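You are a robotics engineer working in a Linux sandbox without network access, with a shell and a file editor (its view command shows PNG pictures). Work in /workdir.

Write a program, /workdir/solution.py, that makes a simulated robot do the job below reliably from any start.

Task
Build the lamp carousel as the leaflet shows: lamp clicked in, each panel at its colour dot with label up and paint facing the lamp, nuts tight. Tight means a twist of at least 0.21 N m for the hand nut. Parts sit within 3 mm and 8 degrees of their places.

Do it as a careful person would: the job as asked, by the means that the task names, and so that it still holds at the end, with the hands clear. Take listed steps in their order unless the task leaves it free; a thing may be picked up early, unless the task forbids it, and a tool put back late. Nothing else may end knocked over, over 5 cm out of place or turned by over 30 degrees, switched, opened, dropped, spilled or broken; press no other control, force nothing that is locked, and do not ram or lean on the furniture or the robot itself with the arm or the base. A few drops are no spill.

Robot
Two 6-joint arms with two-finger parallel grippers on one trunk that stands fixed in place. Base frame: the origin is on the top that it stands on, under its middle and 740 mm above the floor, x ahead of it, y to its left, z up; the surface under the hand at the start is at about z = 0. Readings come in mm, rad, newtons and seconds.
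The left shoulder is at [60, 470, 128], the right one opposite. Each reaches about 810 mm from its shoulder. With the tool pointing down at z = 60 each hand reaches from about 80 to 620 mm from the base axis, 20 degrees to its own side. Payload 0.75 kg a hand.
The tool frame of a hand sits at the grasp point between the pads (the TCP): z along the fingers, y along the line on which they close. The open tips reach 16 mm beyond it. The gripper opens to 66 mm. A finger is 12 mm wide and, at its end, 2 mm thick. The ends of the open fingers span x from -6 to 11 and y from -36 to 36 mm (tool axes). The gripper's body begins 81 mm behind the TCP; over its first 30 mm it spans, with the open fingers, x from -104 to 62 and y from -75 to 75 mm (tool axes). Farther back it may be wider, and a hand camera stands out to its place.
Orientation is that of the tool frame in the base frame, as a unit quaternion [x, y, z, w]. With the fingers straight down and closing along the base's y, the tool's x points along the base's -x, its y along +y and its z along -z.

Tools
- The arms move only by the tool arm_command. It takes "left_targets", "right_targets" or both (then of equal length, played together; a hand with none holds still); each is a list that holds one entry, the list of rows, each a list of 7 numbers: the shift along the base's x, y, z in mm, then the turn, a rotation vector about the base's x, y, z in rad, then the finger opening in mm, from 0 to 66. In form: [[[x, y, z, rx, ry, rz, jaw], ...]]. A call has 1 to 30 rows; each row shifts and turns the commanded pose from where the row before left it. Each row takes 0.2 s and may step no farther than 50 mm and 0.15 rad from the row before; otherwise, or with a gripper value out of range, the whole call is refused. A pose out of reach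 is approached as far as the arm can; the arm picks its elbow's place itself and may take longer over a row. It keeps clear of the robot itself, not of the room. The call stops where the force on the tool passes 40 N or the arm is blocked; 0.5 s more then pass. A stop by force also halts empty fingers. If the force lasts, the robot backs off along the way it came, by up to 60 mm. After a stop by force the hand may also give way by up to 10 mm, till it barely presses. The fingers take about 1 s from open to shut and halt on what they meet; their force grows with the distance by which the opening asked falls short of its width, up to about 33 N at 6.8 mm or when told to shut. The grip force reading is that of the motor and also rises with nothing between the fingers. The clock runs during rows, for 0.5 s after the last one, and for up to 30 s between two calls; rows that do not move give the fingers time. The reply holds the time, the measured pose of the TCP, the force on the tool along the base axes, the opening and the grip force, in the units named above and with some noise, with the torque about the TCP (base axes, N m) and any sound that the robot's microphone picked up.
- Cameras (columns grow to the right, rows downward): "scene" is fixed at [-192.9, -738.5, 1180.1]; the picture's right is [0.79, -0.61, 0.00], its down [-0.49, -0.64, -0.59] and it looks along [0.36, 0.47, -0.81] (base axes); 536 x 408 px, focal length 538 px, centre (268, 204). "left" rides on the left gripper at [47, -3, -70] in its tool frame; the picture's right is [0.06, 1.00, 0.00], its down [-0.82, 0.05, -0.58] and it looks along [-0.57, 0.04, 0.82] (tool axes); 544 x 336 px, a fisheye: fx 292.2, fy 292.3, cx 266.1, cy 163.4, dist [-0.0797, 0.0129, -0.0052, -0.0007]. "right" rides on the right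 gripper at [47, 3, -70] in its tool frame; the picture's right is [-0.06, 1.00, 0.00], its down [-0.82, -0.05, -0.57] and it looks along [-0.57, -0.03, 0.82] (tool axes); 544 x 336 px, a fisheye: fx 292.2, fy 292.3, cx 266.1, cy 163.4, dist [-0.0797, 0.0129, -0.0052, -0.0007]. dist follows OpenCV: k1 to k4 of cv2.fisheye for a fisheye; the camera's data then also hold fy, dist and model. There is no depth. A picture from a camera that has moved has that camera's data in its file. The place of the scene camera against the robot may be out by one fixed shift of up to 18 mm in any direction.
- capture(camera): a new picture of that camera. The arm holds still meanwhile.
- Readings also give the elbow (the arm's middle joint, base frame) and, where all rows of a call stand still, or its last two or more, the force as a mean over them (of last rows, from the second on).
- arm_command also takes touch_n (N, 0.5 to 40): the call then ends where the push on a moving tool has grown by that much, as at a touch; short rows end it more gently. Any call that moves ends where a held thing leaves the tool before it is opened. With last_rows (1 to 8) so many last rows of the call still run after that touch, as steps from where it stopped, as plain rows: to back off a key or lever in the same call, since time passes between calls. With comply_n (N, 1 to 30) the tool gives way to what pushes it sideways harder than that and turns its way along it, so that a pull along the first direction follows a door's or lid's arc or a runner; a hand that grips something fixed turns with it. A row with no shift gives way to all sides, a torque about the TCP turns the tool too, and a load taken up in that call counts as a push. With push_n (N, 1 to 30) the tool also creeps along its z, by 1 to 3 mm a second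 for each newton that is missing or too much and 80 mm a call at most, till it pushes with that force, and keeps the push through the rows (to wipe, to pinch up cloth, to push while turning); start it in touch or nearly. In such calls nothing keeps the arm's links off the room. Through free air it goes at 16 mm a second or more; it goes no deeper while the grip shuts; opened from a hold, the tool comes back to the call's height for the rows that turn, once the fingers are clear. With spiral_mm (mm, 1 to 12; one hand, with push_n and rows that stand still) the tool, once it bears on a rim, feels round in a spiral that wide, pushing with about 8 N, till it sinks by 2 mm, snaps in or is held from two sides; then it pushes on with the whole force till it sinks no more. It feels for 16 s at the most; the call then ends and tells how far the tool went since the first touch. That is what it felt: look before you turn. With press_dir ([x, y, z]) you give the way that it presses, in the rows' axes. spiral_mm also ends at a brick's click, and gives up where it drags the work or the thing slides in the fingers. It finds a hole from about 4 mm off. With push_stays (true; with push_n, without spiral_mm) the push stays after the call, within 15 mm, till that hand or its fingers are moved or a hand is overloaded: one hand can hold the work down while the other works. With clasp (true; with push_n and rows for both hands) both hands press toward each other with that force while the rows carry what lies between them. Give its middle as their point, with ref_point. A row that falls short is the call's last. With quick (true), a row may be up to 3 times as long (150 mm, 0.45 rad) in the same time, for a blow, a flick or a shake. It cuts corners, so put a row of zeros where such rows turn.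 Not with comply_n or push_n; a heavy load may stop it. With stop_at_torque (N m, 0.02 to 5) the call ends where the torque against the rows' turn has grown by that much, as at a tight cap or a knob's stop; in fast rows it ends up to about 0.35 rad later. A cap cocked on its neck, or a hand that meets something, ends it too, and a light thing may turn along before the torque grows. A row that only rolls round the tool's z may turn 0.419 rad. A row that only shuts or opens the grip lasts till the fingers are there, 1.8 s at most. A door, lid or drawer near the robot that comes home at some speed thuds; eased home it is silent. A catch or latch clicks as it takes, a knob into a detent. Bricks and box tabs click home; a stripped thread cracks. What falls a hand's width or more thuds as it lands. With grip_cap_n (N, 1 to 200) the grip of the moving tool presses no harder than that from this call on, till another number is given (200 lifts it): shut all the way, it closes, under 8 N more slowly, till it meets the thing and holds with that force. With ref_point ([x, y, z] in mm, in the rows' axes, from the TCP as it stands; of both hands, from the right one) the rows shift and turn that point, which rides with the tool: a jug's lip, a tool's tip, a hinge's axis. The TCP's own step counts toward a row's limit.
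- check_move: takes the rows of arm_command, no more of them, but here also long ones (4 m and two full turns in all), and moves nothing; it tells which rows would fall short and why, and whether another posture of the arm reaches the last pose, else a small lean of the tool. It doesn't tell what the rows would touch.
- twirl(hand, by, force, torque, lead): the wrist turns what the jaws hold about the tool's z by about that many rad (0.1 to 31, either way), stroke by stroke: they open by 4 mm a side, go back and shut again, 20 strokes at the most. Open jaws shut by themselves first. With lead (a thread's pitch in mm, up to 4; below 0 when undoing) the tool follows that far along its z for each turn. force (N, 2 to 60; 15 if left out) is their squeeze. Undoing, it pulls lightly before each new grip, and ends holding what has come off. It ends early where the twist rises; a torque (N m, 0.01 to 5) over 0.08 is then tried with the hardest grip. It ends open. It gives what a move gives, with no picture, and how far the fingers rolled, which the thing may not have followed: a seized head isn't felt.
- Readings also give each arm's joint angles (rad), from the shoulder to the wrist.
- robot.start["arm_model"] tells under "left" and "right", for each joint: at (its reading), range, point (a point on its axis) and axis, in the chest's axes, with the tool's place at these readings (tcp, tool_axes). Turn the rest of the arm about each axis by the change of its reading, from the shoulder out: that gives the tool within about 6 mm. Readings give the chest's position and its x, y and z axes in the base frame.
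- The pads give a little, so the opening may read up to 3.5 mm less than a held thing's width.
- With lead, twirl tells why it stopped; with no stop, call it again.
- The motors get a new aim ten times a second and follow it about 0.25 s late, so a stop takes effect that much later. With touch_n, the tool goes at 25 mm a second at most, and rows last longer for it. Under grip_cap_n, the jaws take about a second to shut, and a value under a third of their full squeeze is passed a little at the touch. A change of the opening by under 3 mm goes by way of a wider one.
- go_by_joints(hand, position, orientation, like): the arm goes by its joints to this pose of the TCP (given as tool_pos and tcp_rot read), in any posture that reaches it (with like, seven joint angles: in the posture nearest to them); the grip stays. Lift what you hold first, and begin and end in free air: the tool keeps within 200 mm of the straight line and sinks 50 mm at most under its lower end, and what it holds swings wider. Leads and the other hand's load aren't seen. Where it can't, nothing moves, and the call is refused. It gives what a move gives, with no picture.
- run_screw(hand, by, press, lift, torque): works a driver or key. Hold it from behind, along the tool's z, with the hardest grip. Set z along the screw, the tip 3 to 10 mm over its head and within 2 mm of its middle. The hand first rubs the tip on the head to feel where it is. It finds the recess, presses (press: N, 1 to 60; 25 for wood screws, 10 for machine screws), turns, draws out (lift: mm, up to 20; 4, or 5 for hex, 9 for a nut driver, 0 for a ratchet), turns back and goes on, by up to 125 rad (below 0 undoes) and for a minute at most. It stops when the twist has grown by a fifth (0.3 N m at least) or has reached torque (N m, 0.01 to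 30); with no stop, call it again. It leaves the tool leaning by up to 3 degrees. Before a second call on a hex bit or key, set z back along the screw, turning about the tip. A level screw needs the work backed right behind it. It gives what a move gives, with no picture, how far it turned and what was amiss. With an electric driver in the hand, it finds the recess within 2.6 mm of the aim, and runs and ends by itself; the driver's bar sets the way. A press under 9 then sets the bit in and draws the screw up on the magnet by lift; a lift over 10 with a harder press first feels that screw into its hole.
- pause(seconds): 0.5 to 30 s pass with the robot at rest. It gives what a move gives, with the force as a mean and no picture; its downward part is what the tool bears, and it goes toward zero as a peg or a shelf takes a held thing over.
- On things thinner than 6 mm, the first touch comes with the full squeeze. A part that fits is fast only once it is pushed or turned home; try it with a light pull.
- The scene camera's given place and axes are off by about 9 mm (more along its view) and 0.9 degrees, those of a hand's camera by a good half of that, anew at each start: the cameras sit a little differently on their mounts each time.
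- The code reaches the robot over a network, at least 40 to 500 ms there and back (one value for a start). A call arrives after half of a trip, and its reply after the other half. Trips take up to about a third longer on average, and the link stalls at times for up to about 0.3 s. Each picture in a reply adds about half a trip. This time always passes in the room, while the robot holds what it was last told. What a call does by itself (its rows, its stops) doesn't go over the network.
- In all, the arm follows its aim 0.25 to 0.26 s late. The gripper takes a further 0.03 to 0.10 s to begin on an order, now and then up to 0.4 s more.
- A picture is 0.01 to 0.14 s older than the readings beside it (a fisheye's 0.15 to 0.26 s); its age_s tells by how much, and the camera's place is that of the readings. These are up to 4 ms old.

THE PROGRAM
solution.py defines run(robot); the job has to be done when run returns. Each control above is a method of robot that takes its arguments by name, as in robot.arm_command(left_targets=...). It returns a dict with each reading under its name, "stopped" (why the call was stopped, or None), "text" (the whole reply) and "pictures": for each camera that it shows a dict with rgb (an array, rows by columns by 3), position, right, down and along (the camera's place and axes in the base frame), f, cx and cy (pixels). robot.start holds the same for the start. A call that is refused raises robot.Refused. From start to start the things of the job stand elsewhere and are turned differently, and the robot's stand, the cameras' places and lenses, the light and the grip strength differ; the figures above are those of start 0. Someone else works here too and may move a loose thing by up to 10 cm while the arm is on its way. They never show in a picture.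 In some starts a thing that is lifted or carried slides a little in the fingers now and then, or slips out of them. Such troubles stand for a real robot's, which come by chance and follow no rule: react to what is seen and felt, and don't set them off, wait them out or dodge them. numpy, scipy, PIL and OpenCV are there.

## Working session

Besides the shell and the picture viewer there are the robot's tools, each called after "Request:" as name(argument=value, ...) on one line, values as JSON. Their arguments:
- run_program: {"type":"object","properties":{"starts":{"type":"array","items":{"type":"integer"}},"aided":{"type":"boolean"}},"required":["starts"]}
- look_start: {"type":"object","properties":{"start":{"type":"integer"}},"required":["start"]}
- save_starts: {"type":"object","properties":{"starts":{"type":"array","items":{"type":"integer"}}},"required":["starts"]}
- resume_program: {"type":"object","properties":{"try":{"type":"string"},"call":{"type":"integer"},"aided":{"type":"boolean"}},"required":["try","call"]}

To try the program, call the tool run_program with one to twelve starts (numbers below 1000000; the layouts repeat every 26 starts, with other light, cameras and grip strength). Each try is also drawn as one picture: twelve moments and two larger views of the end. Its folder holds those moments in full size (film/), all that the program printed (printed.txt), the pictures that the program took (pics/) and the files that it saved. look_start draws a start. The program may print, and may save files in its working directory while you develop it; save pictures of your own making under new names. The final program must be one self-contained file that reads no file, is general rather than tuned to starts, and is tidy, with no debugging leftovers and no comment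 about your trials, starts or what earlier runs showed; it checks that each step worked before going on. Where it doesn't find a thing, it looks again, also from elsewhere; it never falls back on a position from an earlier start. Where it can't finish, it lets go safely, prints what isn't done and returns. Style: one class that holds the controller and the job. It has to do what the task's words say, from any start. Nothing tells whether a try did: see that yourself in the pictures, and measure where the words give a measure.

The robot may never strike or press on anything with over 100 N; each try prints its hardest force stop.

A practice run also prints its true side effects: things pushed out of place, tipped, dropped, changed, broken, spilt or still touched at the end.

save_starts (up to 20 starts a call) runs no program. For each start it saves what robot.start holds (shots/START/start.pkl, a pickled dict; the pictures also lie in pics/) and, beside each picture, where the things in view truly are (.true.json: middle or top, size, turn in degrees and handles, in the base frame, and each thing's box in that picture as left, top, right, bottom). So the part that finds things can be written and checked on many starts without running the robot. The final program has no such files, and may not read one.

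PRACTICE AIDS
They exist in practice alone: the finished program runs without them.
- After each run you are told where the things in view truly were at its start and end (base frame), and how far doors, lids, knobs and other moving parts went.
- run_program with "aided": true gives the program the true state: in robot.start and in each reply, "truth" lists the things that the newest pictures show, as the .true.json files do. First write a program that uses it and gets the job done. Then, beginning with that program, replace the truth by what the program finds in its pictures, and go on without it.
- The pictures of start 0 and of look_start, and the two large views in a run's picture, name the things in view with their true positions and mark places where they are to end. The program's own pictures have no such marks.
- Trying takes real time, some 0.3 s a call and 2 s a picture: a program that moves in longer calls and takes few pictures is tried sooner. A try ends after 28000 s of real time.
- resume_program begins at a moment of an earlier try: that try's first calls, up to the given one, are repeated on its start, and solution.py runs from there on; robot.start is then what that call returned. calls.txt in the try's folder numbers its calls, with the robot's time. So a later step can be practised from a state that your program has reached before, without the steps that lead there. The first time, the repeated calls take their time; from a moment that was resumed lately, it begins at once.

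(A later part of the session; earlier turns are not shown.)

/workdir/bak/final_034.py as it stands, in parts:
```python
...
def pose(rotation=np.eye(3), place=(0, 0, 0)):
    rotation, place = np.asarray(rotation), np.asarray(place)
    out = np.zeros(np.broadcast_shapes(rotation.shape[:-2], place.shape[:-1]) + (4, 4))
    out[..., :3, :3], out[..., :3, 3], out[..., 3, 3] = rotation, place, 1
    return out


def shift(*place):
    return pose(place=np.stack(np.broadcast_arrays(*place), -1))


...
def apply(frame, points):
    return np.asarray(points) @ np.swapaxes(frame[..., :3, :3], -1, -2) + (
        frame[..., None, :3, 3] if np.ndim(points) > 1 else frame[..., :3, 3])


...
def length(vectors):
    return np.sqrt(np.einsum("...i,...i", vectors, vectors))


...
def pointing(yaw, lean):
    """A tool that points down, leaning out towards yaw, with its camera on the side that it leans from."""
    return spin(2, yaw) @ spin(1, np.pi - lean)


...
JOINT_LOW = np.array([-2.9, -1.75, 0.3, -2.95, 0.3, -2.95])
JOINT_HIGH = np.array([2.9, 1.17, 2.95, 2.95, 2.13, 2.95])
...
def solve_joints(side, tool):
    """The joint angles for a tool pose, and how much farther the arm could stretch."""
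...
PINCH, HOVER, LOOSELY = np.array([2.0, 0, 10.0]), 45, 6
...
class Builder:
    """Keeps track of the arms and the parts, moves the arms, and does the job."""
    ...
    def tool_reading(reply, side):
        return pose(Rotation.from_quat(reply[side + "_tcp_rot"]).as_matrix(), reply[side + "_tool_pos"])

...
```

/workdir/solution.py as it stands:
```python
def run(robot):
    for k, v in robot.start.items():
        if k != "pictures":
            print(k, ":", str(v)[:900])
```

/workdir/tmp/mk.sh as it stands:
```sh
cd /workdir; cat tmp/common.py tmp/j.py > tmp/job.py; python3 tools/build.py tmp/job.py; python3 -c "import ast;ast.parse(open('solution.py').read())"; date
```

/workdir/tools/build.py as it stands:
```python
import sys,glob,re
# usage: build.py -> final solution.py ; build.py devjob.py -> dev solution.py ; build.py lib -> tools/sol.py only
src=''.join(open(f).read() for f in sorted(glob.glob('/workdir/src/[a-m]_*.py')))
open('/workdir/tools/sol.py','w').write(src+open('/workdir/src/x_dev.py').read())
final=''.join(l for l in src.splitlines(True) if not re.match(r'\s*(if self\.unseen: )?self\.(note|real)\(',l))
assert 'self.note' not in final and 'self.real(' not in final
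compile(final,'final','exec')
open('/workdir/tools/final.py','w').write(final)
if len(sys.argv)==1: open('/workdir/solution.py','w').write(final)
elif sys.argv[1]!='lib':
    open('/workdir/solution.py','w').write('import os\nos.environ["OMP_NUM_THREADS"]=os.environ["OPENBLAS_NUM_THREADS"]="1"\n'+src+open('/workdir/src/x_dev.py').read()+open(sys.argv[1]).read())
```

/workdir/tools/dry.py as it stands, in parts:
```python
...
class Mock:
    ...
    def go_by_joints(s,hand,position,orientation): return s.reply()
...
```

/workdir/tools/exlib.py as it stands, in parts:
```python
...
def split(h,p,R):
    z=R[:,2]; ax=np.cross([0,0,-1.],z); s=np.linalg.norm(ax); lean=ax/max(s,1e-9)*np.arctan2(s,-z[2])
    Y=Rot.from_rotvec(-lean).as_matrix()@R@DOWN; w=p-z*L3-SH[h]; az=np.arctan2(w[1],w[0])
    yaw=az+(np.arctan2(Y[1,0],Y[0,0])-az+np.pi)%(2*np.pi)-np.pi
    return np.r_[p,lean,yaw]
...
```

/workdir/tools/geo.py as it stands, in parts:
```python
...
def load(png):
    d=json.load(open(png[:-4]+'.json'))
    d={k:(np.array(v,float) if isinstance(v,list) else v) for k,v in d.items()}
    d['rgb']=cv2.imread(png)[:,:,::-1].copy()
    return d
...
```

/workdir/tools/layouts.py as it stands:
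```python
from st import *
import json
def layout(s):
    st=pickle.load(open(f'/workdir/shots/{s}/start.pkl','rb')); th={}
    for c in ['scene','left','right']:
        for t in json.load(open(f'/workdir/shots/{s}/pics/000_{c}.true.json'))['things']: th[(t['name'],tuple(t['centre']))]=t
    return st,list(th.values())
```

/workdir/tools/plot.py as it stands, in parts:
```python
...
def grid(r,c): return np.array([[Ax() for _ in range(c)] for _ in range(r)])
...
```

```bash
cd /workdir && cp bak/final_034.py solution.py && python3 - <<'EOF'
import json,glob,os,numpy as np
fs=sorted(glob.glob('runs/035_start285/pics/*.json'),key=lambda f:int(os.path.basename(f).split('_')[0]))
print(len(fs),fs[-1])
for f in fs:
    n=int(os.path.basename(f).split('_')[0])
    if 690<=n<=900 or n<40:
        d=json.load(open(f)); p=np.array(d['position']); a=np.array(d['along'])
        print(os.path.basename(f),p.round(),(p-a*p[2]/a[2]).round()[:2])
EOF
grep -n "ROBOT_SOLIDS" -A6 src/c_parts.py src/a_geom.py | head -30; grep -n "^TABLE" -B2 -A2 src/*.py; sed -n 28,142p src/f_survey.py
```

```text
385 runs/035_start285/pics/1267_right.json
000_left.json [295.  81. 286.] [490.  97.]
000_scene.json [-229.  945. 1053.] [387. -54.]
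000_right.json [ 289. -245.  289.] [ 486. -259.]
008_left.json [226. 465. 406.] [242. 275.]
010_left.json [ 81. 310. 402.] [304. 246.]
013_left.json [281. 224. 398.] [393. -33.]
015_left.json [358. 280. 406.] [202. 171.]
020_right.json [ 227. -465.  407.] [ 243. -274.]
023_right.json [  81. -310.  403.] [ 306. -247.]
025_right.json [ 282. -224.  399.] [394.  31.]
028_right.json [ 358. -280.  408.] [ 202. -171.]
033_right.json [  -5. -339.  355.] [  14. -173.]
035_right.json [ 237. -384.  287.] [-107. -153.]
038_left.json [ 33. 200. 249.] [290. 267.]
692_right.json [109. -91. 311.] [812. 386.]
696_right.json [ 182. -172.  127.] [180. -51.]
698_right.json [ 170. -170.  128.] [186. -49.]
704_right.json [ 170. -164.  103.] [183. -68.]
706_right.json [353. -59. 253.] [503. 150.]
709_left.json [379. 240. 186.] [  580. -1254.]
712_right.json [353. -58. 238.] [492. 133.]
713_left.json [379. 240. 186.] [  579. -1237.]
715_right.json [352. -58. 239.] [495. 139.]
716_left.json [379. 240. 186.] [  578. -1227.]
731_right.json [427. -28. 247.] [292.  24.]
739_right.json [420. -28. 248.] [285.  23.]
745_right.json [421. -31. 245.] [287.  21.]
750_right.json [422. -32. 244.] [290.  21.]
759_right.json [419. -29. 242.] [287.  22.]
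765_right.json [424. -30. 242.] [295.  24.]
773_right.json [419. -31. 239.] [287.  18.]
781_right.json [421. -31. 247.] [287.  25.]
789_right.json [362. -71. 231.] [458. 153.]
796_right.json [389. -71. 236.] [381. 155.]
803_right.json [358. -74. 264.] [456. 182.]
805_right.json [   4. -347.  134.] [ -25. -256.]
808_left.json [228. 462. 407.] [264. 284.]
810_left.json [ 83. 304. 398.] [329. 239.]
812_left.json [283. 215. 396.] [413. -35.]
814_left.json [360. 274. 409.] [225. 170.]
819_right.json [ 228. -461.  409.] [ 262. -273.]
821_right.json [  82. -303.  401.] [ 319. -240.]
823_right.json [ 284. -217.  397.] [411.  39.]
825_right.json [ 360. -275.  408.] [ 218. -164.]
828_right.json [ -40. -328.  330.] [ 111. -342.]
831_right.json [ 140. -204.  275.] [-198. -280.]
833_right.json [ 127. -409.  309.] [  46. -201.]
835_left.json [-32. 453. 345.] [-75. 270.]
837_left.json [138. 274. 319.] [-44. 345.]
839_right.json [ -47. -322.  377.] [  84. -199.]
842_right.json [ 149. -260.  278.] [-106. -209.]
844_right.json [  93. -495.  294.] [  65. -202.]
846_right.json [  23. -170.  329.] [-157. -329.]
852_left.json [370. 418. 402.] [574. 296.]
854_left.json [ 48. 270. 396.] [134. -15.]
856_left.json [139. 127. 397.] [393. 102.]
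858_left.json [238. 391. 403.] [389. 544.]
861_right.json [ 370. -420.  404.] [ 575. -290.]
863_right.json [  48. -270.  398.] [124.   9.]
865_right.json [ 141. -127.  400.] [ 383. -106.]
868_right.json [ 238. -392.  406.] [ 382. -537.]
871_right.json [  22. -295.  329.] [ -91. -195.]
873_right.json [-148. -375.  237.] [   3. -247.]
875_right.json [ 186. -289.  197.] [  -1. -241.]
877_right.json [ -25. -330.  369.] [  82. -185.]
879_right.json [ 179. -292.  277.] [ -51. -265.]
881_left.json [ 62. -62. 270.] [-129. -464.]
885_right.json [  -2. -546.  314.] [ -60. -202.]
891_left.json [304. 320. 404.] [471. 350.]
893_left.json [-18. 250. 388.] [396. 257.]
895_left.json [390. 280. 410.] [373. 144.]
897_left.json [217. 275. 407.] [158. 102.]
900_right.json [ 307. -321.  406.] [ 465. -344.]
src/c_parts.py:199:ROBOT_SOLIDS = [drum(55, 0, 60), drum(38, 0, 120), *placed(shift(0, 0, 100) @ spin(1, -18 * DEG), [drum(30, 0, 700)]),
src/c_parts.py-200-                *(solid for place in SHOULDER.values()
src/c_parts.py-201-                  for solid in placed(shift(*place[:2], 0), [drum(112, 0, 22), drum(76, 0, 190)]))]
src/c_parts.py-202-
src/c_parts.py-203-
src/c_parts.py-204-# ---------------------------------------------------------------- how the parts are held
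src/c_parts.py-205-
src/c_parts.py-284-
src/c_parts.py-285-CELL = 4.0
src/c_parts.py:286:TABLE = (250, -70), (370, 560)
src/c_parts.py-287-ROOM_WALLS = [box((640, 1000), (-900, 900), (0, 200))]
src/c_parts.py-288-UNSEEN_WALLS = ROOM_WALLS + [box((-150, 640), (-640, 430), (0, 156)), box((470, 640), (-340, 220), (0, 275))]
            count += seen
        return total / count + (0, *GREY)

    def scan(self, shots, marks, turns, middle, reach, solids=()):
        """Tries a thing in these turns over a patch of table, outside the solids. Returns the best score and pose."""
        groups = [(tint, np.round(apply(turns, points) / CELL).astype(int)) for tint, points in marks]
        pad = max(abs(cells[..., :2]).max() for _, cells in groups)
        rows, columns = 2 * (np.array(reach) // CELL).astype(int) + 1
        xs, ys = np.indices((rows + 2 * pad, columns + 2 * pad)) - pad
        grid = np.r_[middle[:2], 0] + CELL * np.dstack([xs - rows // 2, ys - columns // 2, 0 * xs])
        planes = {tint: [likeness(tints_of(shot.rgb), tint) for shot in shots] for tint, _ in marks}

        @lru_cache(maxsize=None)
        def layer(tint, level):
            """For each cell at one height: the tint's likeness summed over the pictures, plus i times their number."""
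            total = np.zeros(grid.shape[:2], np.complex64)
            for shot, plane in zip(shots, planes[tint]):
                camera, points = self.camera_of(shot), grid + level * CELL * Z
                pixels, coarse = project(shot.lens, apply(inverse(camera), points)), points[2::4, 2::4]
                clear = ~hidden(camera[:3, 3], coarse.reshape(-1, 3), solids, 3).reshape(coarse.shape[:2])
                seen = in_view(shot, pixels) * cv2.resize(clear.astype(np.float32), grid.shape[1::-1])
                total += seen * (sample(plane, pixels) + 1j)
            return total

        def window(plane, x, y):
            return plane[pad + x:pad + x + rows, pad + y:pad + y + columns]

        places = window(grid, 0, 0)
        free, best = clearance(places[:, :, None] + 13 * Z, 0, solids) > 12, (-1, None)
        bare = np.float32(clearance(grid[:, :, None] + 3 * Z, 0, solids, 3) > 0)
        for k, turn in enumerate(turns):
            score = free * (sum(window(bare, x, y) for x, y, _ in groups[0][1][k]) / len(marks[0][1])) ** 3
            for tint, cells in groups:
                total = sum(window(layer(tint, z), x, y) for x, y, z in cells[k])
                score *= (total.real / (total.imag + 0.15 * len(cells[k]))) ** (1 / len(groups))
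            if score.max() > best[0]:
                best = score.max(), pose(place=places.reshape(-1, 3)[score.argmax()]) @ turn
        return best

    def spot(self, shots, kind, middle=TABLE[0], reach=TABLE[1], skip=(), ruled_out=()):
        """Where a thing of this kind stands clear of all others, or None."""
        marks, angles = MARKS[kind]
        turns = shift(0, 0, 14 * (kind == "ring")) @ spin(2, np.arange(*angles) * DEG)
        taken = [*ROBOT_SOLIDS, *ruled_out, *self.solids((*skip, *self.arms.values()), cameras=True)]
        score, frame = self.scan(shots, marks, turns, middle, reach, taken)
        self.note("spot", kind, round(score, 2), frame[:3, 3].round(), round(heading(frame[:3, 0]) / DEG))
        return frame if score > 0.42 else None

    def turned_to_dots(self, shot, frame):
        """The base's pose, from one that is right but for sixths of a turn; None if the dots don't tell."""
        dots = apply(frame, np.array([apply(slot, DOT) for slot in SLOTS.values()]))
        tints = self.tints_at([shot], (dots[:, None] + circles((0.1, 4), [0], 6)).reshape(-1, 3), -9).reshape(6, -1, 3)
        colours, hues = (tints[..., 1:] - GREY).mean(1), np.array(list(HUES.values())) * DEG
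        misses = wrapped(heading(colours) - np.array([np.roll(hues, k) for k in range(6)]))
        fits = np.exp(-(misses / 0.45) ** 2) @ np.minimum(length(colours) / 0.15, 1)
        self.note("dots", fits.round(1))
        return frame @ spin(2, fits.argmax() * 60 * DEG) if fits.max() > np.sort(fits)[-2] + 1.3 else None

    def find_base(self, shots):
        """Finds the base in each picture on its own, which also shows how the arms truly stand."""
        found = False
        for shot in self.review(shots):
            frame = self.spot([shot], "base", *((self.base.local[:3, 3], (90, 90)) if found else TABLE), self.things)
            frame = None if frame is None else self.turned_to_dots(shot, frame)
            if frame is not None:
                if not found:
                    self.base = self.base or self.add("base", frame, np.zeros(6))
                    self.assume(self.base, None, frame, (60, 60, 0.02, 1e-4, 1e-4, 0.2))
                twist = to_twist(inverse(self.base.local) @ frame)
                self.constrain(self.base, shot.arm.camera, twist, np.eye(6)[[0, 1, 5]], (5, 5, 0.05))
                found = self.see(shot, self.base, 0.55) or found
        return found

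    def confirm(self, shots, thing):
        """Takes in what the pictures show of a thing.

        Returns how many bear it out: 0 if too many don't, None if none could.
        """
        verdicts = [self.see(shot, thing, 0.6 if thing.kind == "nut" else 0.5) for shot in self.review(shots)]
        self.note("confirm", thing.name, "".join({True: "Y", False: "n", None: "."}[each] for each in verdicts))
        ayes, noes = verdicts.count(True), verdicts.count(False)
        return ayes * (ayes > noes / 2) if ayes + noes else None

    def make_sure(self, shots, thing):
        """Tells whether a thing is where it is believed to be. Where few pictures show it, free hands take new ones."""
        count = self.confirm(shots, thing)
        if count in (None, 1, 2) and not (self.left.held or self.right.held):
            shots += self.views_of(thing, apply(self.frame(thing), MIDDLE.get(thing.kind, 10) * Z), 2, 300, 400)
            count = self.confirm(shots[-2:], thing)
        return bool(count)

    def find(self, shots, kind, known=None):
        """Looks for a thing that stands on the table, a new one unless one is given. Tells whether it was found."""
        thing = known or self.add(kind, shift(0, 0, -500), np.zeros(6))
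        before, ruled_out = (thing.parent, thing.local), []
        for _ in range(3):
            frame = self.spot(shots, kind, *TABLE, self.family(thing) + [self.stand] * (kind == "ring"), ruled_out)
            if frame is None:
                break
            if known and kind == "panel rack":
                frame = frame @ spin(2, np.pi * (frame[:3, 0] @ before[1][:3, 0] < 0))
            turn = {"nut": 0.25, "panel rack": 0.05, "lamp rack": 0.04}.get(kind, 1e-4)
            self.assume(thing, None, frame, (4, 4, 0.02, 1e-4, 1e-4, turn))
            if kind not in EDGES or self.make_sure(shots, thing):
                if kind == "ring":
                    self.find_holes(shots, thing)
                    self.find_stand(shots, thing)
                thing.seat = seat_on(None, thing.local, 0)
                return True
            ruled_out += placed(frame, [drum(8, 0, 20)])
        self.assume(thing, *before, (2, 2, 0.02, 1e-4, 1e-4, 0.02))
        if not known:
            self.things.remove(thing)
        return False
```

```bash
cd /workdir && python3 - <<'EOF'
import cv2,numpy as np
n=['033_right','035_right','805_right','833_right','842_right','844_right','873_right','875_right','000_scene']
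ims=[]
for k in n:
    im=cv2.imread(f'runs/035_start285/pics/{k}.png'); im=cv2.resize(im,(544,336))
    if 'scene' not in k: im=cv2.rotate(im,cv2.ROTATE_180)
    cv2.putText(im,k,(5,20),0,0.6,(0,255,255),2); ims.append(im)
cv2.imwrite('tmp/m.png',np.vstack([np.hstack(ims[i:i+3]) for i in (0,3,6)]))
EOF
ls runs | grep -E "start(25|51|77|103|129|155|233|259)$"; grep -h "spot nut\|=== nut" runs/033_start259/dev.txt | cut -c1-150
```

```text
022_start103
026_start129
028_start155
029_start155
030_start155
031_start233
033_start259
[22 50s cpu6] spot nut 0.96 [158. -42.   0.] 0
[22 50s cpu6] spot nut 0.91 [ 178. -114.    0.] 0
[22 50s cpu7] spot nut 0.86 [ -14. -310.    0.] 0
[771 1234s cpu72] === nut right merit 0.036 lean 8 final [ 0.5  -0.87 11.  ]
[886 1464s cpu76] === nut right merit 0.174 lean 0 relay [ 0.26 -0.97 11.  ]
[904 1494s cpu77] === nut left merit 0.501 lean 0 final [-0.26  0.97 11.  ]
[1006 1712s cpu81] === nut left merit 0.119 lean 12 relay [ 0.5   0.87 11.  ]
[1026 1744s cpu82] === nut left merit 0.315 lean 4 final [ 0.5   0.87 11.  ]
```

View /workdir/tmp/m.png

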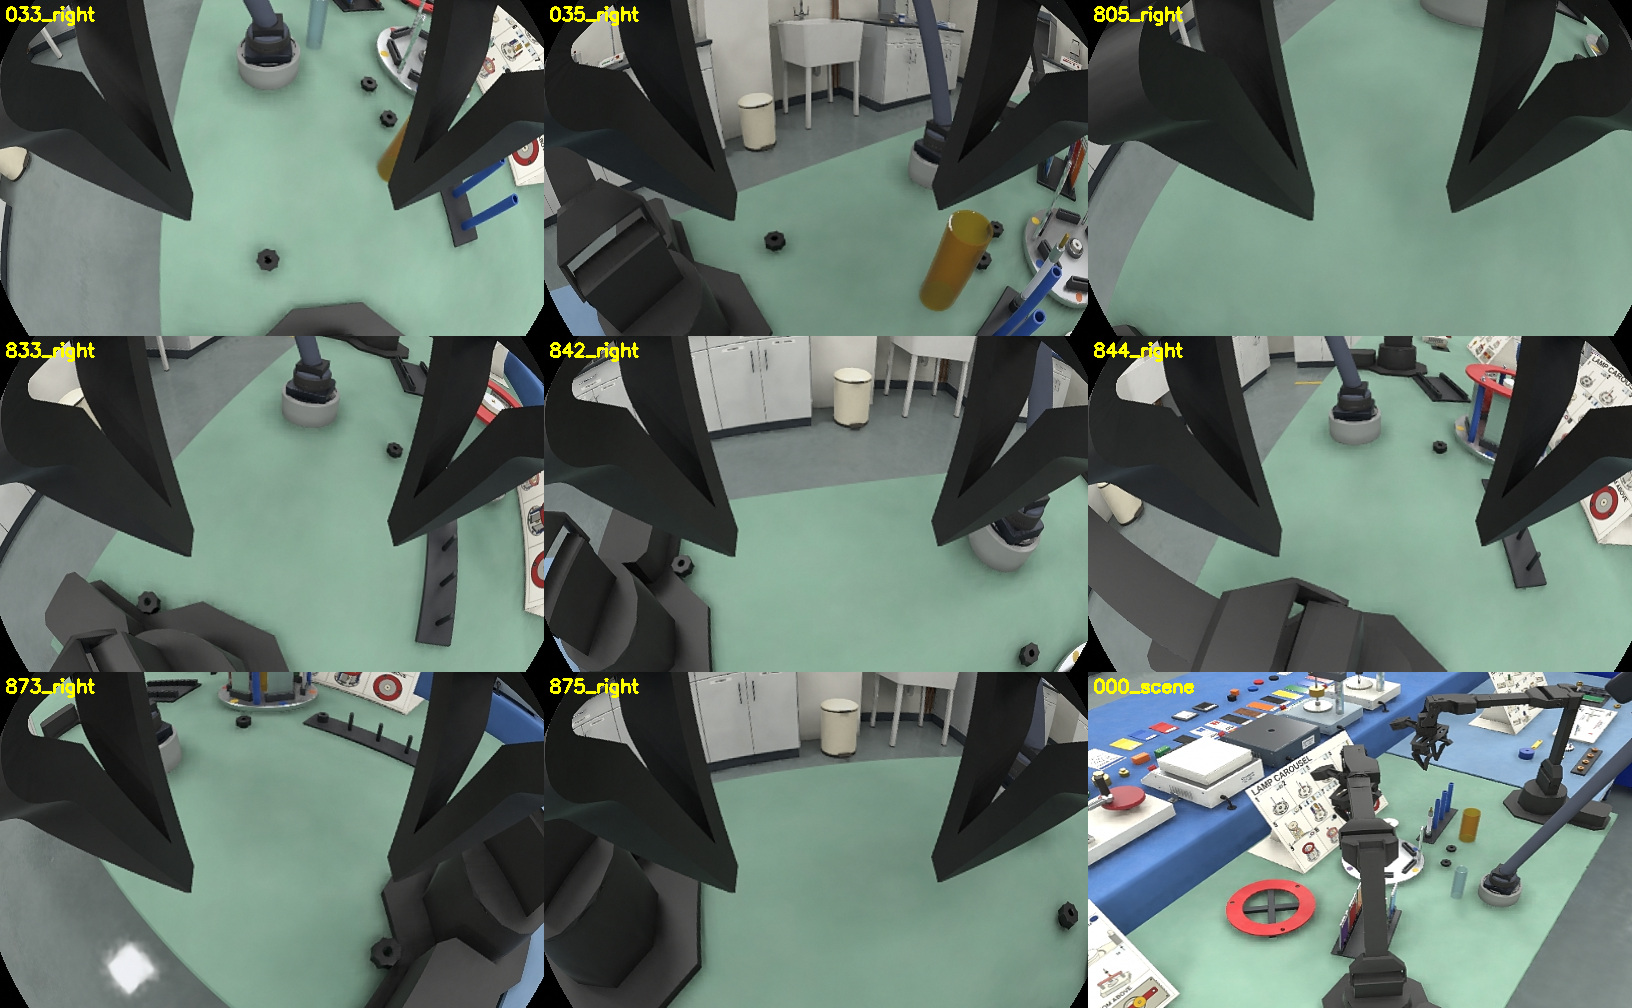

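```bash
cd /workdir && sed -n 204,282p src/c_parts.py; grep -n "def hand_solids" -A22 src/*.py; grep -n "def pointing" -A6 src/*.py; sed -n 60,175p src/x_dev.py; cat tmp/common.py | head -60
```

```text
# ---------------------------------------------------------------- how the parts are held

PINCH, HOVER, LOOSELY = np.array([2.0, 0, 10.0]), 45, 6
SHIFTED = spread(5, 5, 0.02, 1e-4, 1e-4, 0.05)
# A panel has play in its slot. If it leans at all, the least jolt may tip it so far that it is out of its place.
UPRIGHT, TIPPED = 0.8 * DEG, 3 * DEG
LEANS = np.array([0, 8, 16, 24, 32, 40, 50, -10, -20, -30, -40]) * DEG
NUT_LEANS = np.array([0, 4, 8, 12, 16, 24, 32, 42, -12, -24]) * DEG


def steepness(tools):
    """Above zero where a tool points down enough. High above the table it may lie level."""
    return np.clip((tools[..., 2, 3] - 240) / 100, -0.4, 0.15) - tools[..., 2, 2]


def grips(places, yaws=(0,), leans=LEANS):
    """Tool poses in a part's frame that pinch it at one of these places."""
    return np.array([place @ pointing(yaw, lean) @ pose(place=-PINCH)
                     for place, yaw, lean in product(places, yaws, leans)])


def holding(width, gap, force, options, turns=ALL_TURNS):
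    """How wide a part is in the fingers, the gap on each side before they shut, and the turns that leave it alike."""
    return Record(width=width, opening=min(66, width + 2 * gap), force=force, grips=options, turns=turns)


ACROSS = (90 * DEG, -90 * DEG)
HOLDS = {
    "lamp": holding(14, 10, 200, grips([shift(0, 0, 101)])),
    "narrow tube": holding(30, 10, 20, grips([shift(0, 0, 100)])),
    "wide tube": holding(47, 10, 20, grips([shift(0, 0, 100)])),
    "lid": holding(50, 8, 20, grips([shift(0, 0, 12)])),
    "panel": holding(3, 10, 200, grips([shift(0, y, 108) for y in (0, -10, 10)], ACROSS), ALL_TURNS[:1]),
    "spacer": holding(14, 6, 200, grips([shift(0, 0, 106)])),
    "ring": holding(38, 10, 200, grips(ALL_TURNS @ shift(85, 0, -2), ACROSS, LEANS[[0, 2, 4, 8]]), ALL_TURNS[::8]),
    "nut": holding(26, 9, 200, grips([shift(-1, 0, 11)], leans=NUT_LEANS)),
}


@lru_cache(maxsize=None)
def any_holds(kind):
    """Every way to pinch a part that keeps it clear of the palm. The lamp is only held by its caps."""
    usual, leans = HOLDS[kind], np.arange(-180, 180, 15) * DEG
    all_along = np.linspace(14, 2 * MIDDLE[kind] - 14, 5)
    heights = {"lamp": (21, 101), "lid": [12], "nut": [11], "ring": [2]}.get(kind, all_along)
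    ways = [(usual.width, grips(shift(0, 0, heights), heading(ALL_TURNS[:, :3, 0]), leans))]
    if kind == "panel":
        by_edges = [grips(shift(0, 0, heights), (roll, roll + np.pi), leans) @ shift(0, 0, 25 * abs(roll))
                    for roll in (0, -0.17, 0.17, -0.35, 0.35)]
        ways = [(50, np.vstack(by_edges)), (3, grips(pose(place=lattice([0], (-13, 0, 13), heights)), ACROSS, leans))]
    elif kind == "ring":
        ways = [(usual.width, usual.grips @ shift(0, 0, -4))]
    return [holding(width, 8, usual.force, options[hand_gaps(options, width, SOLIDS[kind], False) > 8])
            for width, options in ways]


# A nut bites at THREAD_START, runs down by LEAD for each of RUN_DOWN rad, and needs a twist of TIGHT N m.
THREAD_START, LEAD, RUN_DOWN, TIGHT = 151.6, 1.25 / (2 * np.pi), 38.0, 0.21
# The wrist's axis meets the pads at SPINDLE, and the hand sweeps SWEEP round it.
SPINDLE, SWEEP = np.array([1.6, 0, 10.0]), [drum(75, -84, -43), drum(124, -160, -79), drum(42, -245, -105)]


# Ever wider searches for a part in the fingers: the share of its edges that has to fit, and the play allowed.
SLIPS = ((0.45, (3, 0.7, 0.05, 0.01)), (0.5, (4, 0.7, 0.25, 0.01)),
         (0.6, (4, 3, 0.1, 0.1)), (0.6, (12, 0.7, 0.25, 0.01)))
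# Where a part that has caught on its opening is tried next.
FEELERS = np.array([(0, 0), (0, 0), (0, 0), (0.8, 0), (-0.8, 0), (0, 0), (0, 1), (0, -1),
                    (0, 0), (1.5, 1), (-1.5, -1), (1.5, -1), (-1.5, 1)])


def seat_on(parent, local, *gates, lean=np.inf, near=3, slack=0):
    """A place for a part: the heights at which it passes an opening on its way down, and how far the tool may lean.

    The part may be let go once it is this near. Where a part has fallen, the fingertips may meet the table up to slack
    before they are fully round it.
    """
    return Record(parent=parent, local=local, gates=gates, lean=lean, near=near, slack=slack)


src/a_geom.py:263:def hand_solids(opening):
src/a_geom.py-264-    """The body of a gripper, in its tool frame."""
src/a_geom.py-265-    wide = opening / 2 + 45
src/a_geom.py-266-    return [box((-36, 34), (-wide, wide), (-84, -43)), box((-35, 35), (-80, 80), (-113, -79)),
src/a_geom.py-267-            box((30, 66), (-22, 22), (-100, -60)), box((-117, -30), (-40, 40), (-157, -80)), drum(42, -245, -105)]
src/a_geom.py-268-
src/a_geom.py-269-
src/a_geom.py-270-def finger_solids(opening):
src/a_geom.py-271-    pad = opening / 2
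src/a_geom.py-272-    return [box((-2 - 0.37 * up, 8 + 0.25 * up), (side * pad, side * (pad + 2 + 0.44 * up)), (16 - up, 31 - up))
src/a_geom.py-273-            for side in (-1, 1) for up in (15, 30, 45, 60)]
src/a_geom.py-274-
src/a_geom.py-275-
src/a_geom.py-276-def finger_balls(opening):
src/a_geom.py-277-    """Points on the outside of the two wedge-shaped fingers."""
src/a_geom.py-278-    out = []
src/a_geom.py-279-    for side, up in product((-1, 1), (0, 5, 10, 16, 23, 31, 40, 50)):
src/a_geom.py-280-        xs = np.linspace(-2 - 0.37 * up, 8 + 0.25 * up, 3 + up // 14)
src/a_geom.py-281-        ys = np.linspace(0.1 * up, 2 + 0.44 * up, 2 + up // 20)
src/a_geom.py-282-        out += [(x, side * (opening / 2 + y), 16 - up, 0) for x, y in product(xs, ys)]
src/a_geom.py-283-    return np.array(out)
src/a_geom.py-284-
src/a_geom.py-285-
src/a_geom.py:86:def pointing(yaw, lean):
src/a_geom.py-87-    """A tool that points down, leaning out towards yaw, with its camera on the side that it leans from."""
src/a_geom.py-88-    return spin(2, yaw) @ spin(1, np.pi - lean)
src/a_geom.py-89-
src/a_geom.py-90-
src/a_geom.py-91-# ---------------------------------------------------------------- the arms
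src/a_geom.py-92-
            os.makedirs('st', exist_ok=True); pickle.dump((s.state(), arm.name, picture), open(f'st/{s.robot.n:04d}.pkl', 'wb'))
        shot = Builder.prepare(s, arm, picture); s.mark(shot); return shot

    def mark(s, shot):
        if not hasattr(shot, 'marks'): shot.marks = []; shot.n = s.robot.n; s.shot = shot

    def match(s, shot, thing, *a, **k):
        s.mark(shot); fr = s.relative(thing, shot.arm.camera); sg = np.sqrt(np.diag(s.doubt(thing, shot.arm.camera)))
        f = Builder.match(s, shot, thing, *a, **k)
        if f is not None:
            shot.marks.append((thing.name, project(shot.lens, apply(fr @ from_twist(f.twist), f.edges[:, :3])), f.fits))
            if thing.kind != 'hand' or f.share < 0.8:
                s.note(f'  {shot.arm.name[0]} sees {thing.name} n{len(f.edges)} sh{f.share:.2f} sur{f.surprise:.1f}', f.twist[:3].round(1), (f.twist[3:] / DEG).round(1), 'sg', sg[:3].round(1), (sg[3:] / DEG).round(1))
        else: s.note(f'  {shot.arm.name[0]} no view of {thing.name}')
        return f

    def travel(s, arm, tool, *a, **k):
        r = Builder.travel(s, arm, tool, *a, **k)
        e = to_twist(inverse(tool) @ s.frame(arm))
        s.note('travel', arm.name[0], tool[:3, 3].round(), 'q', arm.joints, 'miss', e[:3].round(1), (e[3:] / DEG).round(1), '' if r else 'NO WAY'); return r

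    def slide(s, arm, way, point=(0, 0, 0), *a, **k):
        p = apply(s.frame(arm), point); Builder.slide(s, arm, way, point, *a, **k)
        s.note('slide', arm.name[0], way.round(1), 'miss', (apply(s.frame(arm), point) - p - way).round(1))

    def learn_lag(s, arm, joints, aims, turned, free):
        s.robot.fr.append((s.robot.n, arm.name, joints, aims, arm.joints, free, arm.in_step, arm.held.kind if arm.held else None, arm.lag.copy()))
        Builder.learn_lag(arm, joints, aims, turned, free)

    def set_jaw(s, arm, *a, **k):
        Builder.set_jaw(s, arm, *a, **k); s.note('jaw', arm.name[0], arm.jaw, '->', arm.opening, s.reply[arm.name + '_gripper_force'])

    def save(s, tag):
        pickle.dump((s.state(), s.robot.n), open(f'ck_{tag}.pkl', 'wb')); s.note('CHECKPOINT', tag)

    @classmethod
    def resume(c, robot, path):
        s = c.__new__(c); s.out = open('dev.txt', 'a'); s.shot = None; s.robot = Tap(robot)
        st, s.robot.n = pickle.load(open('/workdir/runs/' + path, 'rb')); s.__dict__.update(st); return s

    def real(s, thing):
        names = {'lamp': 'xenon lamp', 'narrow tube': 'narrow filter tube', 'wide tube': 'wide filter tube', 'lid': 'filter lid', 'spacer': 'spacer tube', 'ring': 'top ring', 'nut': 'hand nut', 'base': 'carousel base'}
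        name = names.get(thing.kind) or thing.name.replace('panel', 'exposure panel')
        tr = s.robot.truth; tr = tr['things'] if isinstance(tr, dict) and tr else tr
        s.note('TRUE', thing.name, [(t['centre'], t['yaw'], t['tilt']) for t in tr if t['name'] == name], 'est', s.frame(thing)[:3, 3].round(1))

    def finish(s):
        s.flush_shot(); pickle.dump(s.robot.log, open('log.pkl', 'wb')); pickle.dump(s.robot.fr, open('fr.pkl', 'wb'))

    def from_truth(s, truth):
        tr = {}
        for t in (truth['things'] if isinstance(truth, dict) else truth): tr.setdefault(t['name'], []).append(t)
        at = lambda t, a=0, z=0: shift(t['centre'][0], t['centre'][1], z) @ spin(2, (t['yaw'] + a) * DEG)
        flat = lambda d, a: (d, d, 0.02, 1e-4, 1e-4, a * DEG)
        s.base = s.add('base', at(tr['carousel base'][0], 90), flat(2, 1))
        P = np.array([tr[c + ' exposure panel'][0]['centre'] for c in ('yellow', 'blue', 'purple', 'orange') if c + ' exposure panel' in tr])
        t = tr['red exposure panel'][0]; s.panel_rack = s.add('panel rack', at(t, 90) @ shift(-38, 0, 0), flat(3, 1))
        s.panels = {c: s.add('panel', sl, (0.7, 0.8, 0.1, 0.01, 0.03, 0.015), s.panel_rack, c + ' panel') for c, sl in zip(('yellow', 'green', 'blue', 'purple', 'red', 'orange'), RACK_SLOTS)}
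        s.lamp_rack = s.add('lamp rack', at(tr['xenon lamp'][0], 90) @ shift(0, -78, 0), flat(2, 1))
        s.lamp = s.add('lamp', RACK_PEGS[0], (0.5, 0.5, 0.1, 0.015, 0.015, 1e-4), s.lamp_rack)
        s.spacers = [s.add('spacer', p, (0.5, 0.5, 0.1, 0.01, 0.01, 1e-4), s.lamp_rack) for p in RACK_PEGS[1:]]
        s.narrow = s.add('narrow tube', at(tr['narrow filter tube'][0]), flat(2, 0.01))
        s.wide = s.add('wide tube', at(tr['wide filter tube'][0]), flat(2, 0.01))
        s.lid = s.add('lid', at(tr['filter lid'][0]), flat(2, 0.01))
        s.ring = s.add('ring', at(tr['top ring'][0], 90, 14), flat(2, 1))
        s.nuts = [s.add('nut', at(t), flat(2, 0.01)) for t in tr.get('hand nut', [])]
        s.walls = ROOM_WALLS
        for t in s.things: t.seat = seat_on(t.parent, t.local, {'lamp': 14, 'spacer': 30, 'panel': 16}.get(t.kind, 0))

def layout_of(robot):
    import json, glob
    tr = robot.start['truth']; tr = tr['things'] if isinstance(tr, dict) else tr
    B = [t for t in tr if t['name'] == 'carousel base'][0]['centre'][:2]; R = [t for t in tr if t['name'] == 'top ring'][0]['centre'][:2]
    return int(np.argmin(length(np.array(LAYOUTS) - (B + R))))


def dev_run(robot, job, cls=None):
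    b = (cls or Dev)(robot); pickle.dump(robot.start, open('start.pkl', 'wb'))
    try: job(b)
    except Exception as e:
        b.note(traceback.format_exc()); print('FAILED', repr(e))
    print('left to do', b.to_do, 'calls', b.robot.n, 'cpu', round(time.process_time()))
    b.finish()
LAYOUTS = [[191.0, -5.0, 323.0, 326.0], [290.0, -11.0, 465.0, 264.0], [249.0, -23.0, 416.0, 347.0], [270.0, -21.0, 427.0, 294.0], [284.0, -12.0, 486.0, 298.0], [267.0, -5.0, 436.0, 313.0], [237.0, 39.0, 415.0, 366.0], [210.0, -27.0, 404.0, 282.0], [261.0, -25.0, 485.0, 308.0], [254.0, -12.0, 448.0, 298.0], [285.0, 0.0, 435.0, 285.0], [215.0, 34.0, 418.0, 351.0], [285.0, 0.0, 505.0, 280.0], [284.0, 42.0, 425.0, 336.0], [287.0, -61.0, 439.0, 222.0], [346.0, -65.0, 496.0, 228.0], [322.0, -15.0, 469.0, 299.0], [304.0, -8.0, 478.0, 291.0], [281.0, -7.0, 477.0, 280.0], [268.0, -12.0, 438.0, 272.0], [322.0, -19.0, 494.0, 295.0], [285.0, 0.0, 451.0, 279.0], [263.0, -20.0, 467.0, 277.0], [249.0, -20.0, 447.0, 316.0], [285.0, -100.0, 470.0, 220.0], [308.0, 32.0, 428.0, 341.0]]
```

```bash
cd /workdir && sed -n 136,162p src/g_fallen.py; sed -n 200,215p src/g_fallen.py; sed -n 1,45p src/d_core.py; ls runs/033_start259 | head; ls runs/033_start259/st | sed -n '1,1000p' | awk -F. '$1>860 && $1<910' | tr '\n' ' '
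```

```text
    def accept_fallen(self, shots, thing):
        """Settles which way round a fallen part lies, that it lies above the table, and how far to lift it."""
        self.tell_ends(shots, thing)
        self.loosen(thing, tumbled(thing.kind, 1, 0.01))
        self.confirm(shots, thing)
        if thing.kind == "ring":
            self.find_holes(shots, thing)
        skin, up = surface_points(SOLIDS[thing.kind], self.rng, 600)[0], thing.local[2, :3]
        lowest = skin[(skin @ up).argmin()]
        height, slopes = apply(thing.local, lowest)[2], np.r_[up, np.cross(lowest, up)]
        if height < 3:
            self.constrain(thing, None, slopes * (0.5 - height) / (slopes @ slopes), slopes, 0.7)
        gaps = self.gaps_under(thing, shift(0, 0, np.arange(30, 150, 10)) @ thing.local)
        thing.seat = seat_on(None, thing.local, 30 + 10 * np.argmax(gaps > 4), slack=8)
        self.note("FALLEN", thing.name, apply(thing.local, MIDDLE[thing.kind] * Z).round(1), "z axis", thing.local[:3, 2], "x axis", thing.local[:3, 0], "low", round(height, 1), "gate", thing.seat.gates)
        self.real(thing)

    def gaps_under(self, thing, frames):
        """How far a part at these poses would be from the table and the other things."""
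        points = surface_points(SOLIDS[thing.kind], self.rng, 300)[0]
        return clearance(apply(frames, points), 0.6, self.solids_round(thing))

    def turn_over(self, thing, flip):
        slopes, thing.local = adjoint(inverse(flip)), thing.local @ flip
        self.cov[thing.index] = slopes @ self.cov[thing.index]
        self.cov[:, thing.index] = self.cov[:, thing.index] @ slopes.T

    # ------------------------------------------------------------ setting a fallen part right

    def rescue(self, thing, seat):
        """The best grip of any kind on a part as it lies, leaving the top free for a hand that reaches the seat."""
        moves, solids = [], self.solids_round(thing)
        for arm, hold in product(self.arms.values(), any_holds(thing.kind)):
            tools = self.frame(thing) @ hold.grips
            lever = apply(hold.grips, PINCH)[:, 2] - MIDDLE[thing.kind]
            merit = self.merit(arm, tools @ shift(0, 0, -thing.seat.slack), thing.seat.gates[0],
                               min(hold.opening, hold.width + 12), solids)
            merit *= tools[:, 2, 2] ** 2 * np.exp(-(lever / 60) ** 2) * np.where(lever > 10, 0.4, 1)
            merit *= 1 if self.seat_merit(self.other(arm), thing, seat).max() > 0 else 0.4
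            moves.append(Record(merit=merit.max(), arm=arm, hold=hold, grip=hold.grips[merit.argmax()], seat=None))
        return max(moves, key=lambda move: move.merit)

    def check_paint(self, arm):


class Builder:
    """Keeps track of the arms and the parts, moves the arms, and does the job."""

    def __init__(self, robot):
        self.robot, self.rng = robot, np.random.default_rng(0)
        self.cov, self.things, self.arms = np.zeros((0, 0)), [], {}
        self.walls, self.base, self.stand, self.move, self.reply = UNSEEN_WALLS, None, None, None, robot.start
        self.clicked, self.nudged, self.fell_at, self.unseen = False, False, None, 0
        self.idling, self.misfits, self.to_do = [], [], list(STEPS)
        for side in SHOULDER:
            tool = self.tool_reading(robot.start, side)
            joints = solve_joints(side, tool)[0]
            arm = self.arms[side] = Record(
                kind="hand", name=side, side=np.sign(SHOULDER[side][1]), index=self.new_states(ARM_SIGMA),
                errors=np.zeros(24), joints=joints, command=tool, in_step=False, lag=np.zeros(6),
                opening=robot.start[side + "_width"], jaw=66.0, held=None, hold=None, mat=MAT,
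                mount=inverse(tool) @ self.camera_reading(robot.start["pictures"][side]))
            arm.camera = Record(kind="camera", parent=arm, local=arm.mount, index=self.new_states(MOUNT_SIGMA))
        self.left, self.right = self.arms.values()

    # ------------------------------------------------------------ what is believed

    def new_states(self, sigma):
        count = len(self.cov)
        self.cov = np.pad(self.cov, (0, len(sigma)))
        self.cov[count:, count:] = np.diag(np.square(sigma))
        return slice(count, len(self.cov))

    def add(self, kind, local, sigma, parent=None, name=None):
        thing = Record(kind=kind, name=name or kind, parent=parent, local=local, index=self.new_states(sigma))
        self.things.append(thing)
        return thing

    def assume(self, thing, parent, local, sigma):
        """Forgets what was known of a thing's pose and gives it a new one."""
        thing.parent, thing.local = parent, local
        self.cov[thing.index] = self.cov[:, thing.index] = 0
        self.loosen(thing, spread(*sigma))

    def loosen(self, thing, doubt):
        self.cov[thing.index, thing.index] += doubt

    def attach(self, thing, parent):
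calls.txt
dev.txt
film
film.png
fr.pkl
log.pkl
ov
pics
printed.txt
solution.py
0863.pkl 0869.pkl 0876.pkl 0886.pkl 0888.pkl 0890.pkl 0896.pkl 0898.pkl 0904.pkl 0907.pkl 
```

```bash
cd /workdir && cmp solution.py bak/final_034.py && echo final_in_place; cat > tmp/j.py <<'EOF'
def run(robot):
    rng = np.random.default_rng(1)
    here = Builder.tool_reading(robot.start, 'right')
    up = shift(-60, -300, 200) @ pointing(2.3, 0)
    def rows(a, b):
        return [*(b - a)[:3, 3].tolist(), *Rotation.from_matrix(b[:3, :3] @ a[:3, :3].T).as_rotvec().tolist()]
    r = robot.go_by_joints(hand='right', position=up[:3, 3].tolist(), orientation=Rotation.from_matrix(up[:3, :3]).as_quat().tolist())
    out = []; t0 = time.time()
    while len(out) < 500 and time.time() - t0 < 150:
        near = len(out) % 2
        if near: p = np.array([-46, -369, rng.choice([11, 11, 30, 56])]) + rng.normal(size=3) * (6, 6, 0)
        else:
            a, d = rng.uniform(0.3, 2.7), rng.uniform(115, 210)
            p = np.array([60 + d * np.cos(a), -470 + d * np.sin(a), rng.uniform(8, 130)])
        tool = pose(place=p) @ pointing(rng.uniform(-np.pi, np.pi), rng.uniform(-0.45, 0.75)) @ pose(place=-PINCH)
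        q, st = solve_joints('right', tool)
        if (q < JOINT_LOW).any() or (q > JOINT_HIGH).any(): continue
        jaw = float(rng.choice([32, 44]))
        r = robot.check_move(right_targets=[[rows(up, tool) + [jaw]]])
        out.append((tool, jaw, {k: v for k, v in r.items() if k != 'pictures'}))
    pickle.dump(out, open('probe.pkl', 'wb'))
    print(len(out), time.time() - t0)
    for o in out[:5]: print(o[2])
EOF
bash tmp/mk.sh
```

```text
final_in_place
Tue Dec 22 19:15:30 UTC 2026
```

Request:
resume_program(try="035_start285", call=851)

```text
start 285: the program ran to its end; ended at 1784 s after 501 calls; force stops 0; side effects: none; picture: runs/037_start285/film.png
truly, at the start (base frame, mm): carousel base middle [308.0, 32.0, 77.0], turned 90.0 degrees; red exposure panel middle [229.0, 298.0, 68.0], turned -73.0 degrees; yellow exposure panel middle [138.0, 336.0, 68.0], turned -73.0 degrees; blue exposure panel middle [174.0, 217.0, 68.0], turned -73.0 degrees; orange exposure panel middle [247.0, 239.0, 68.0], turned -73.0 degrees; green exposure panel middle [160.0, 278.0, 68.0], turned -73.0 degrees; purple exposure panel middle [211.0, 358.0, 68.0], turned -73.0 degrees; narrow filter tube middle [83.0, 60.0, 57.0], turned 116.0 degrees; wide filter tube middle [171.0, -191.0, 57.0], turned -90.0 degrees; filter lid middle [384.0, -132.0, 9.0], turned -130.0 degrees; spacer tube middle [268.0, -186.0, 67.0], turned -84.0 degrees; spacer tube middle [274.0, -238.0, 67.0], turned -84.0 degrees; spacer tube middle [280.0, -290.0, 67.0], turned -84.0 degrees; top ring middle [428.0, 341.0, 17.0], turned -95.0 degrees; xenon lamp middle [263.0, -134.0, 69.0], turned -84.0 degrees; hand nut middle [163.0, -43.0, 8.0], turned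 157.0 degrees
truly, at the end (base frame, mm): carousel base middle [307.0, 31.0, 77.0], turned 89.0 degrees; red exposure panel middle [270.0, 99.0, 76.0], turned 29.0 degrees; yellow exposure panel middle [229.0, 32.0, 76.0], turned 89.0 degrees; blue exposure panel middle [267.0, -36.0, 76.0], turned 149.0 degrees; orange exposure panel middle [345.0, -38.0, 76.0], turned -152.0 degrees; wide filter tube middle [307.0, 31.0, 73.0], turned -107.0 degrees; filter lid middle [307.0, 31.0, 132.0], turned -71.0 degrees; spacer tube middle [310.0, 123.0, 77.0], turned -108.0 degrees; spacer tube middle [226.0, -13.0, 77.0], turned -1.0 degrees; spacer tube middle [387.0, -17.0, 77.0], turned -74.0 degrees; top ring middle [308.0, 31.0, 141.0], turned -152.0 degrees; hand nut middle [163.0, -43.0, 8.0], turned 157.0 degrees; hand nut middle [387.0, -18.0, 152.0], turned 157.0 degrees; hand nut middle [-36.0, -403.0, 8.0], turned -129.0 degrees; panel holder middle [192.0, 295.0, 12.0], turned -73.0 degrees; ring rest middle [428.0, 341.0, 7.0], turned -50.0 degrees
500 71.30047702789307
{'stopped': None, 'text': 'every row is in reach', 'every row is in reach': ''}
{'stopped': None, 'text': "right hand would fall short: row 1 (row 1: the arm would meet the robot's body; short by 43.0 mm and 0.244 rad; no clear posture reaches the last pose from here)", 'right hand would fall short': "row 1 (row 1: the arm would meet the robot's body; short by 43.0 mm and 0.244 rad; no clear posture reaches the last pose from here)"}
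{'stopped': None, 'text': 'every row is in reach', 'every row is in reach': ''}
{'stopped': None, 'text': "right hand would fall short: row 1 (row 1: the arm would meet the robot's body; short by 32.0 mm and 0.436 rad; no clear posture reaches the last pose from here; it does with the tool turned by [-0.14, -0.209, 0.017] rad about the base axes)", 'right hand would fall short': "row 1 (row 1: the arm would meet the robot's body; short by 32.0 mm and 0.436 rad; no clear posture reaches the last pose from here; it does with the tool turned by [-0.14, -0.209, 0.017] rad about the base axes)"}
{'stopped': None, 'text': 'every row is in reach', 'every row is in reach': ''}
```

```bash
cd /workdir && cp bak/final_034.py solution.py && python3 tools/build.py lib >/dev/null; head -5 tmp/t.py; cmp solution.py bak/final_034.py; cat > tmp/p1.py <<'EOF'
import sys; sys.path[:0]=['tmp','.']
from lib import *
import pickle,re,collections
D=pickle.load(open('runs/037_start285/probe.pkl','rb'))
print(collections.Counter(re.sub(r'[-\d.]+','#',d[2]['text'])[:170] for d in D).most_common())
T=np.array([d[0] for d in D]); bad=np.array(["no clear posture" in d[2]['text'] for d in D]); ok=np.array(['every row' in d[2]['text'] for d in D])
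P=apply(T,PINCH)
import matplotlib; matplotlib.use('Agg'); import matplotlib.pyplot as plt
f,ax=plt.subplots(2,3,figsize=(18,11))
for a,z in zip(ax.flat,(10,-20,-50,-80,-120,-200)):
    Q=apply(T,np.array([0,0,z])); r=length(Q[:,:2]-(60,-470))
    a.scatter(r[ok],Q[ok,2],c='g',s=8); a.scatter(r[bad],Q[bad,2],c='r',s=8); a.scatter(r[~bad&~ok],Q[~bad&~ok,2],c='b',s=8); a.set_title(str(z)); a.grid()
plt.savefig('tmp/m.png',dpi=70)
EOF
python3 tmp/p1.py
```

```text
import sys; sys.path.insert(0,'/workdir/tools')
from dry import *
Dev.quiet=True
class D2(Dry):
    def lean_of(s,p):Traceback (most recent call last):
  File "/workdir/tmp/p1.py", line 2, in <module>
    from lib import *
ModuleNotFoundError: No module named 'lib'
```

```bash
cd /workdir && head -12 tools/dry.py; grep -n "lib" tools/build.py; sed -i "s/^import sys.*/import sys; sys.path.insert(0,'\/workdir\/tools')/; s/^from lib import \*/from dry import */" tmp/p1.py && python3 tmp/p1.py
```

```text
# dry.py layouts... : the whole job against an ideal kinematic stand-in, to catch code errors and planning dead ends
import sys; sys.path.insert(0,'/workdir/tools')
from layouts import *
class Mock:
    Refused=KeyError
    def __init__(s,st):
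        s.start=st; s.cmd={k:Builder.tool_reading(st,k) for k in SHOULDER}; s.q={k:solve_joints(k,s.cmd[k])[0] for k in SHOULDER}; s.w={k:66. for k in SHOULDER}; s.frozen=False; s.width=0; s.t=0; s.twist=0.06
    def reply(s):
        r={'stopped':None,'text':'','time_s':s.t,'heard':'snap'}
        for k in SHOULDER:
            T=chain(k,s.q[k])[-1]; r.update({k+'_tool_pos':T[:3,3].tolist(),k+'_tcp_rot':Rotation.from_matrix(T[:3,:3]).as_quat().tolist(),k+'_width':s.w[k],k+'_gripper_force':0,k+'_contact_force':[0,0,0],k+'_torque':[0,0,s.twist]})
        return r
2:# usage: build.py -> final solution.py ; build.py devjob.py -> dev solution.py ; build.py lib -> tools/sol.py only
10:elif sys.argv[1]!='lib':
[("right hand would fall short: row # (row #: the arm would meet the robot's body; short by # mm and # rad; no clear posture reaches the last pose from here; it does with th", 181), ('every row is in reach', 175), ("right hand would fall short: row # (row #: the arm would meet the robot's body; short by # mm and # rad; no clear posture reaches the last pose from here)", 101), ('right hand would fall short: row # (row #: joint # at its end (# is at the shoulder); short by # mm and # rad; another posture of the arm reaches the last pose)', 30), ("right hand would fall short: row # (row #: the arm would meet the robot's body; short by # mm and # rad; another posture of the arm reaches the last pose)", 7), ('right hand would fall short: row # (row #: joint # at its end (# is at the shoulder); short by # mm and # rad; no clear posture reaches the last pose from here)', 3), ('right hand would fall short: row # (row #: joint # at its end (# is at the shoulder); short by # mm and # rad; no clear posture reaches the last pose from here; it does w', 2), ("right hand would fall short: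 row # (row #: the arm can't take that pose from this posture; short by # mm and # rad; no clear posture reaches the last pose from here; it d", 1)]Traceback (most recent call last):
  File "/workdir/tmp/p1.py", line 8, in <module>
    import matplotlib; matplotlib.use('Agg'); import matplotlib.pyplot as plt
    ^^^^^^^^^^^^^^^^^
ModuleNotFoundError: No module named 'matplotlib'
```

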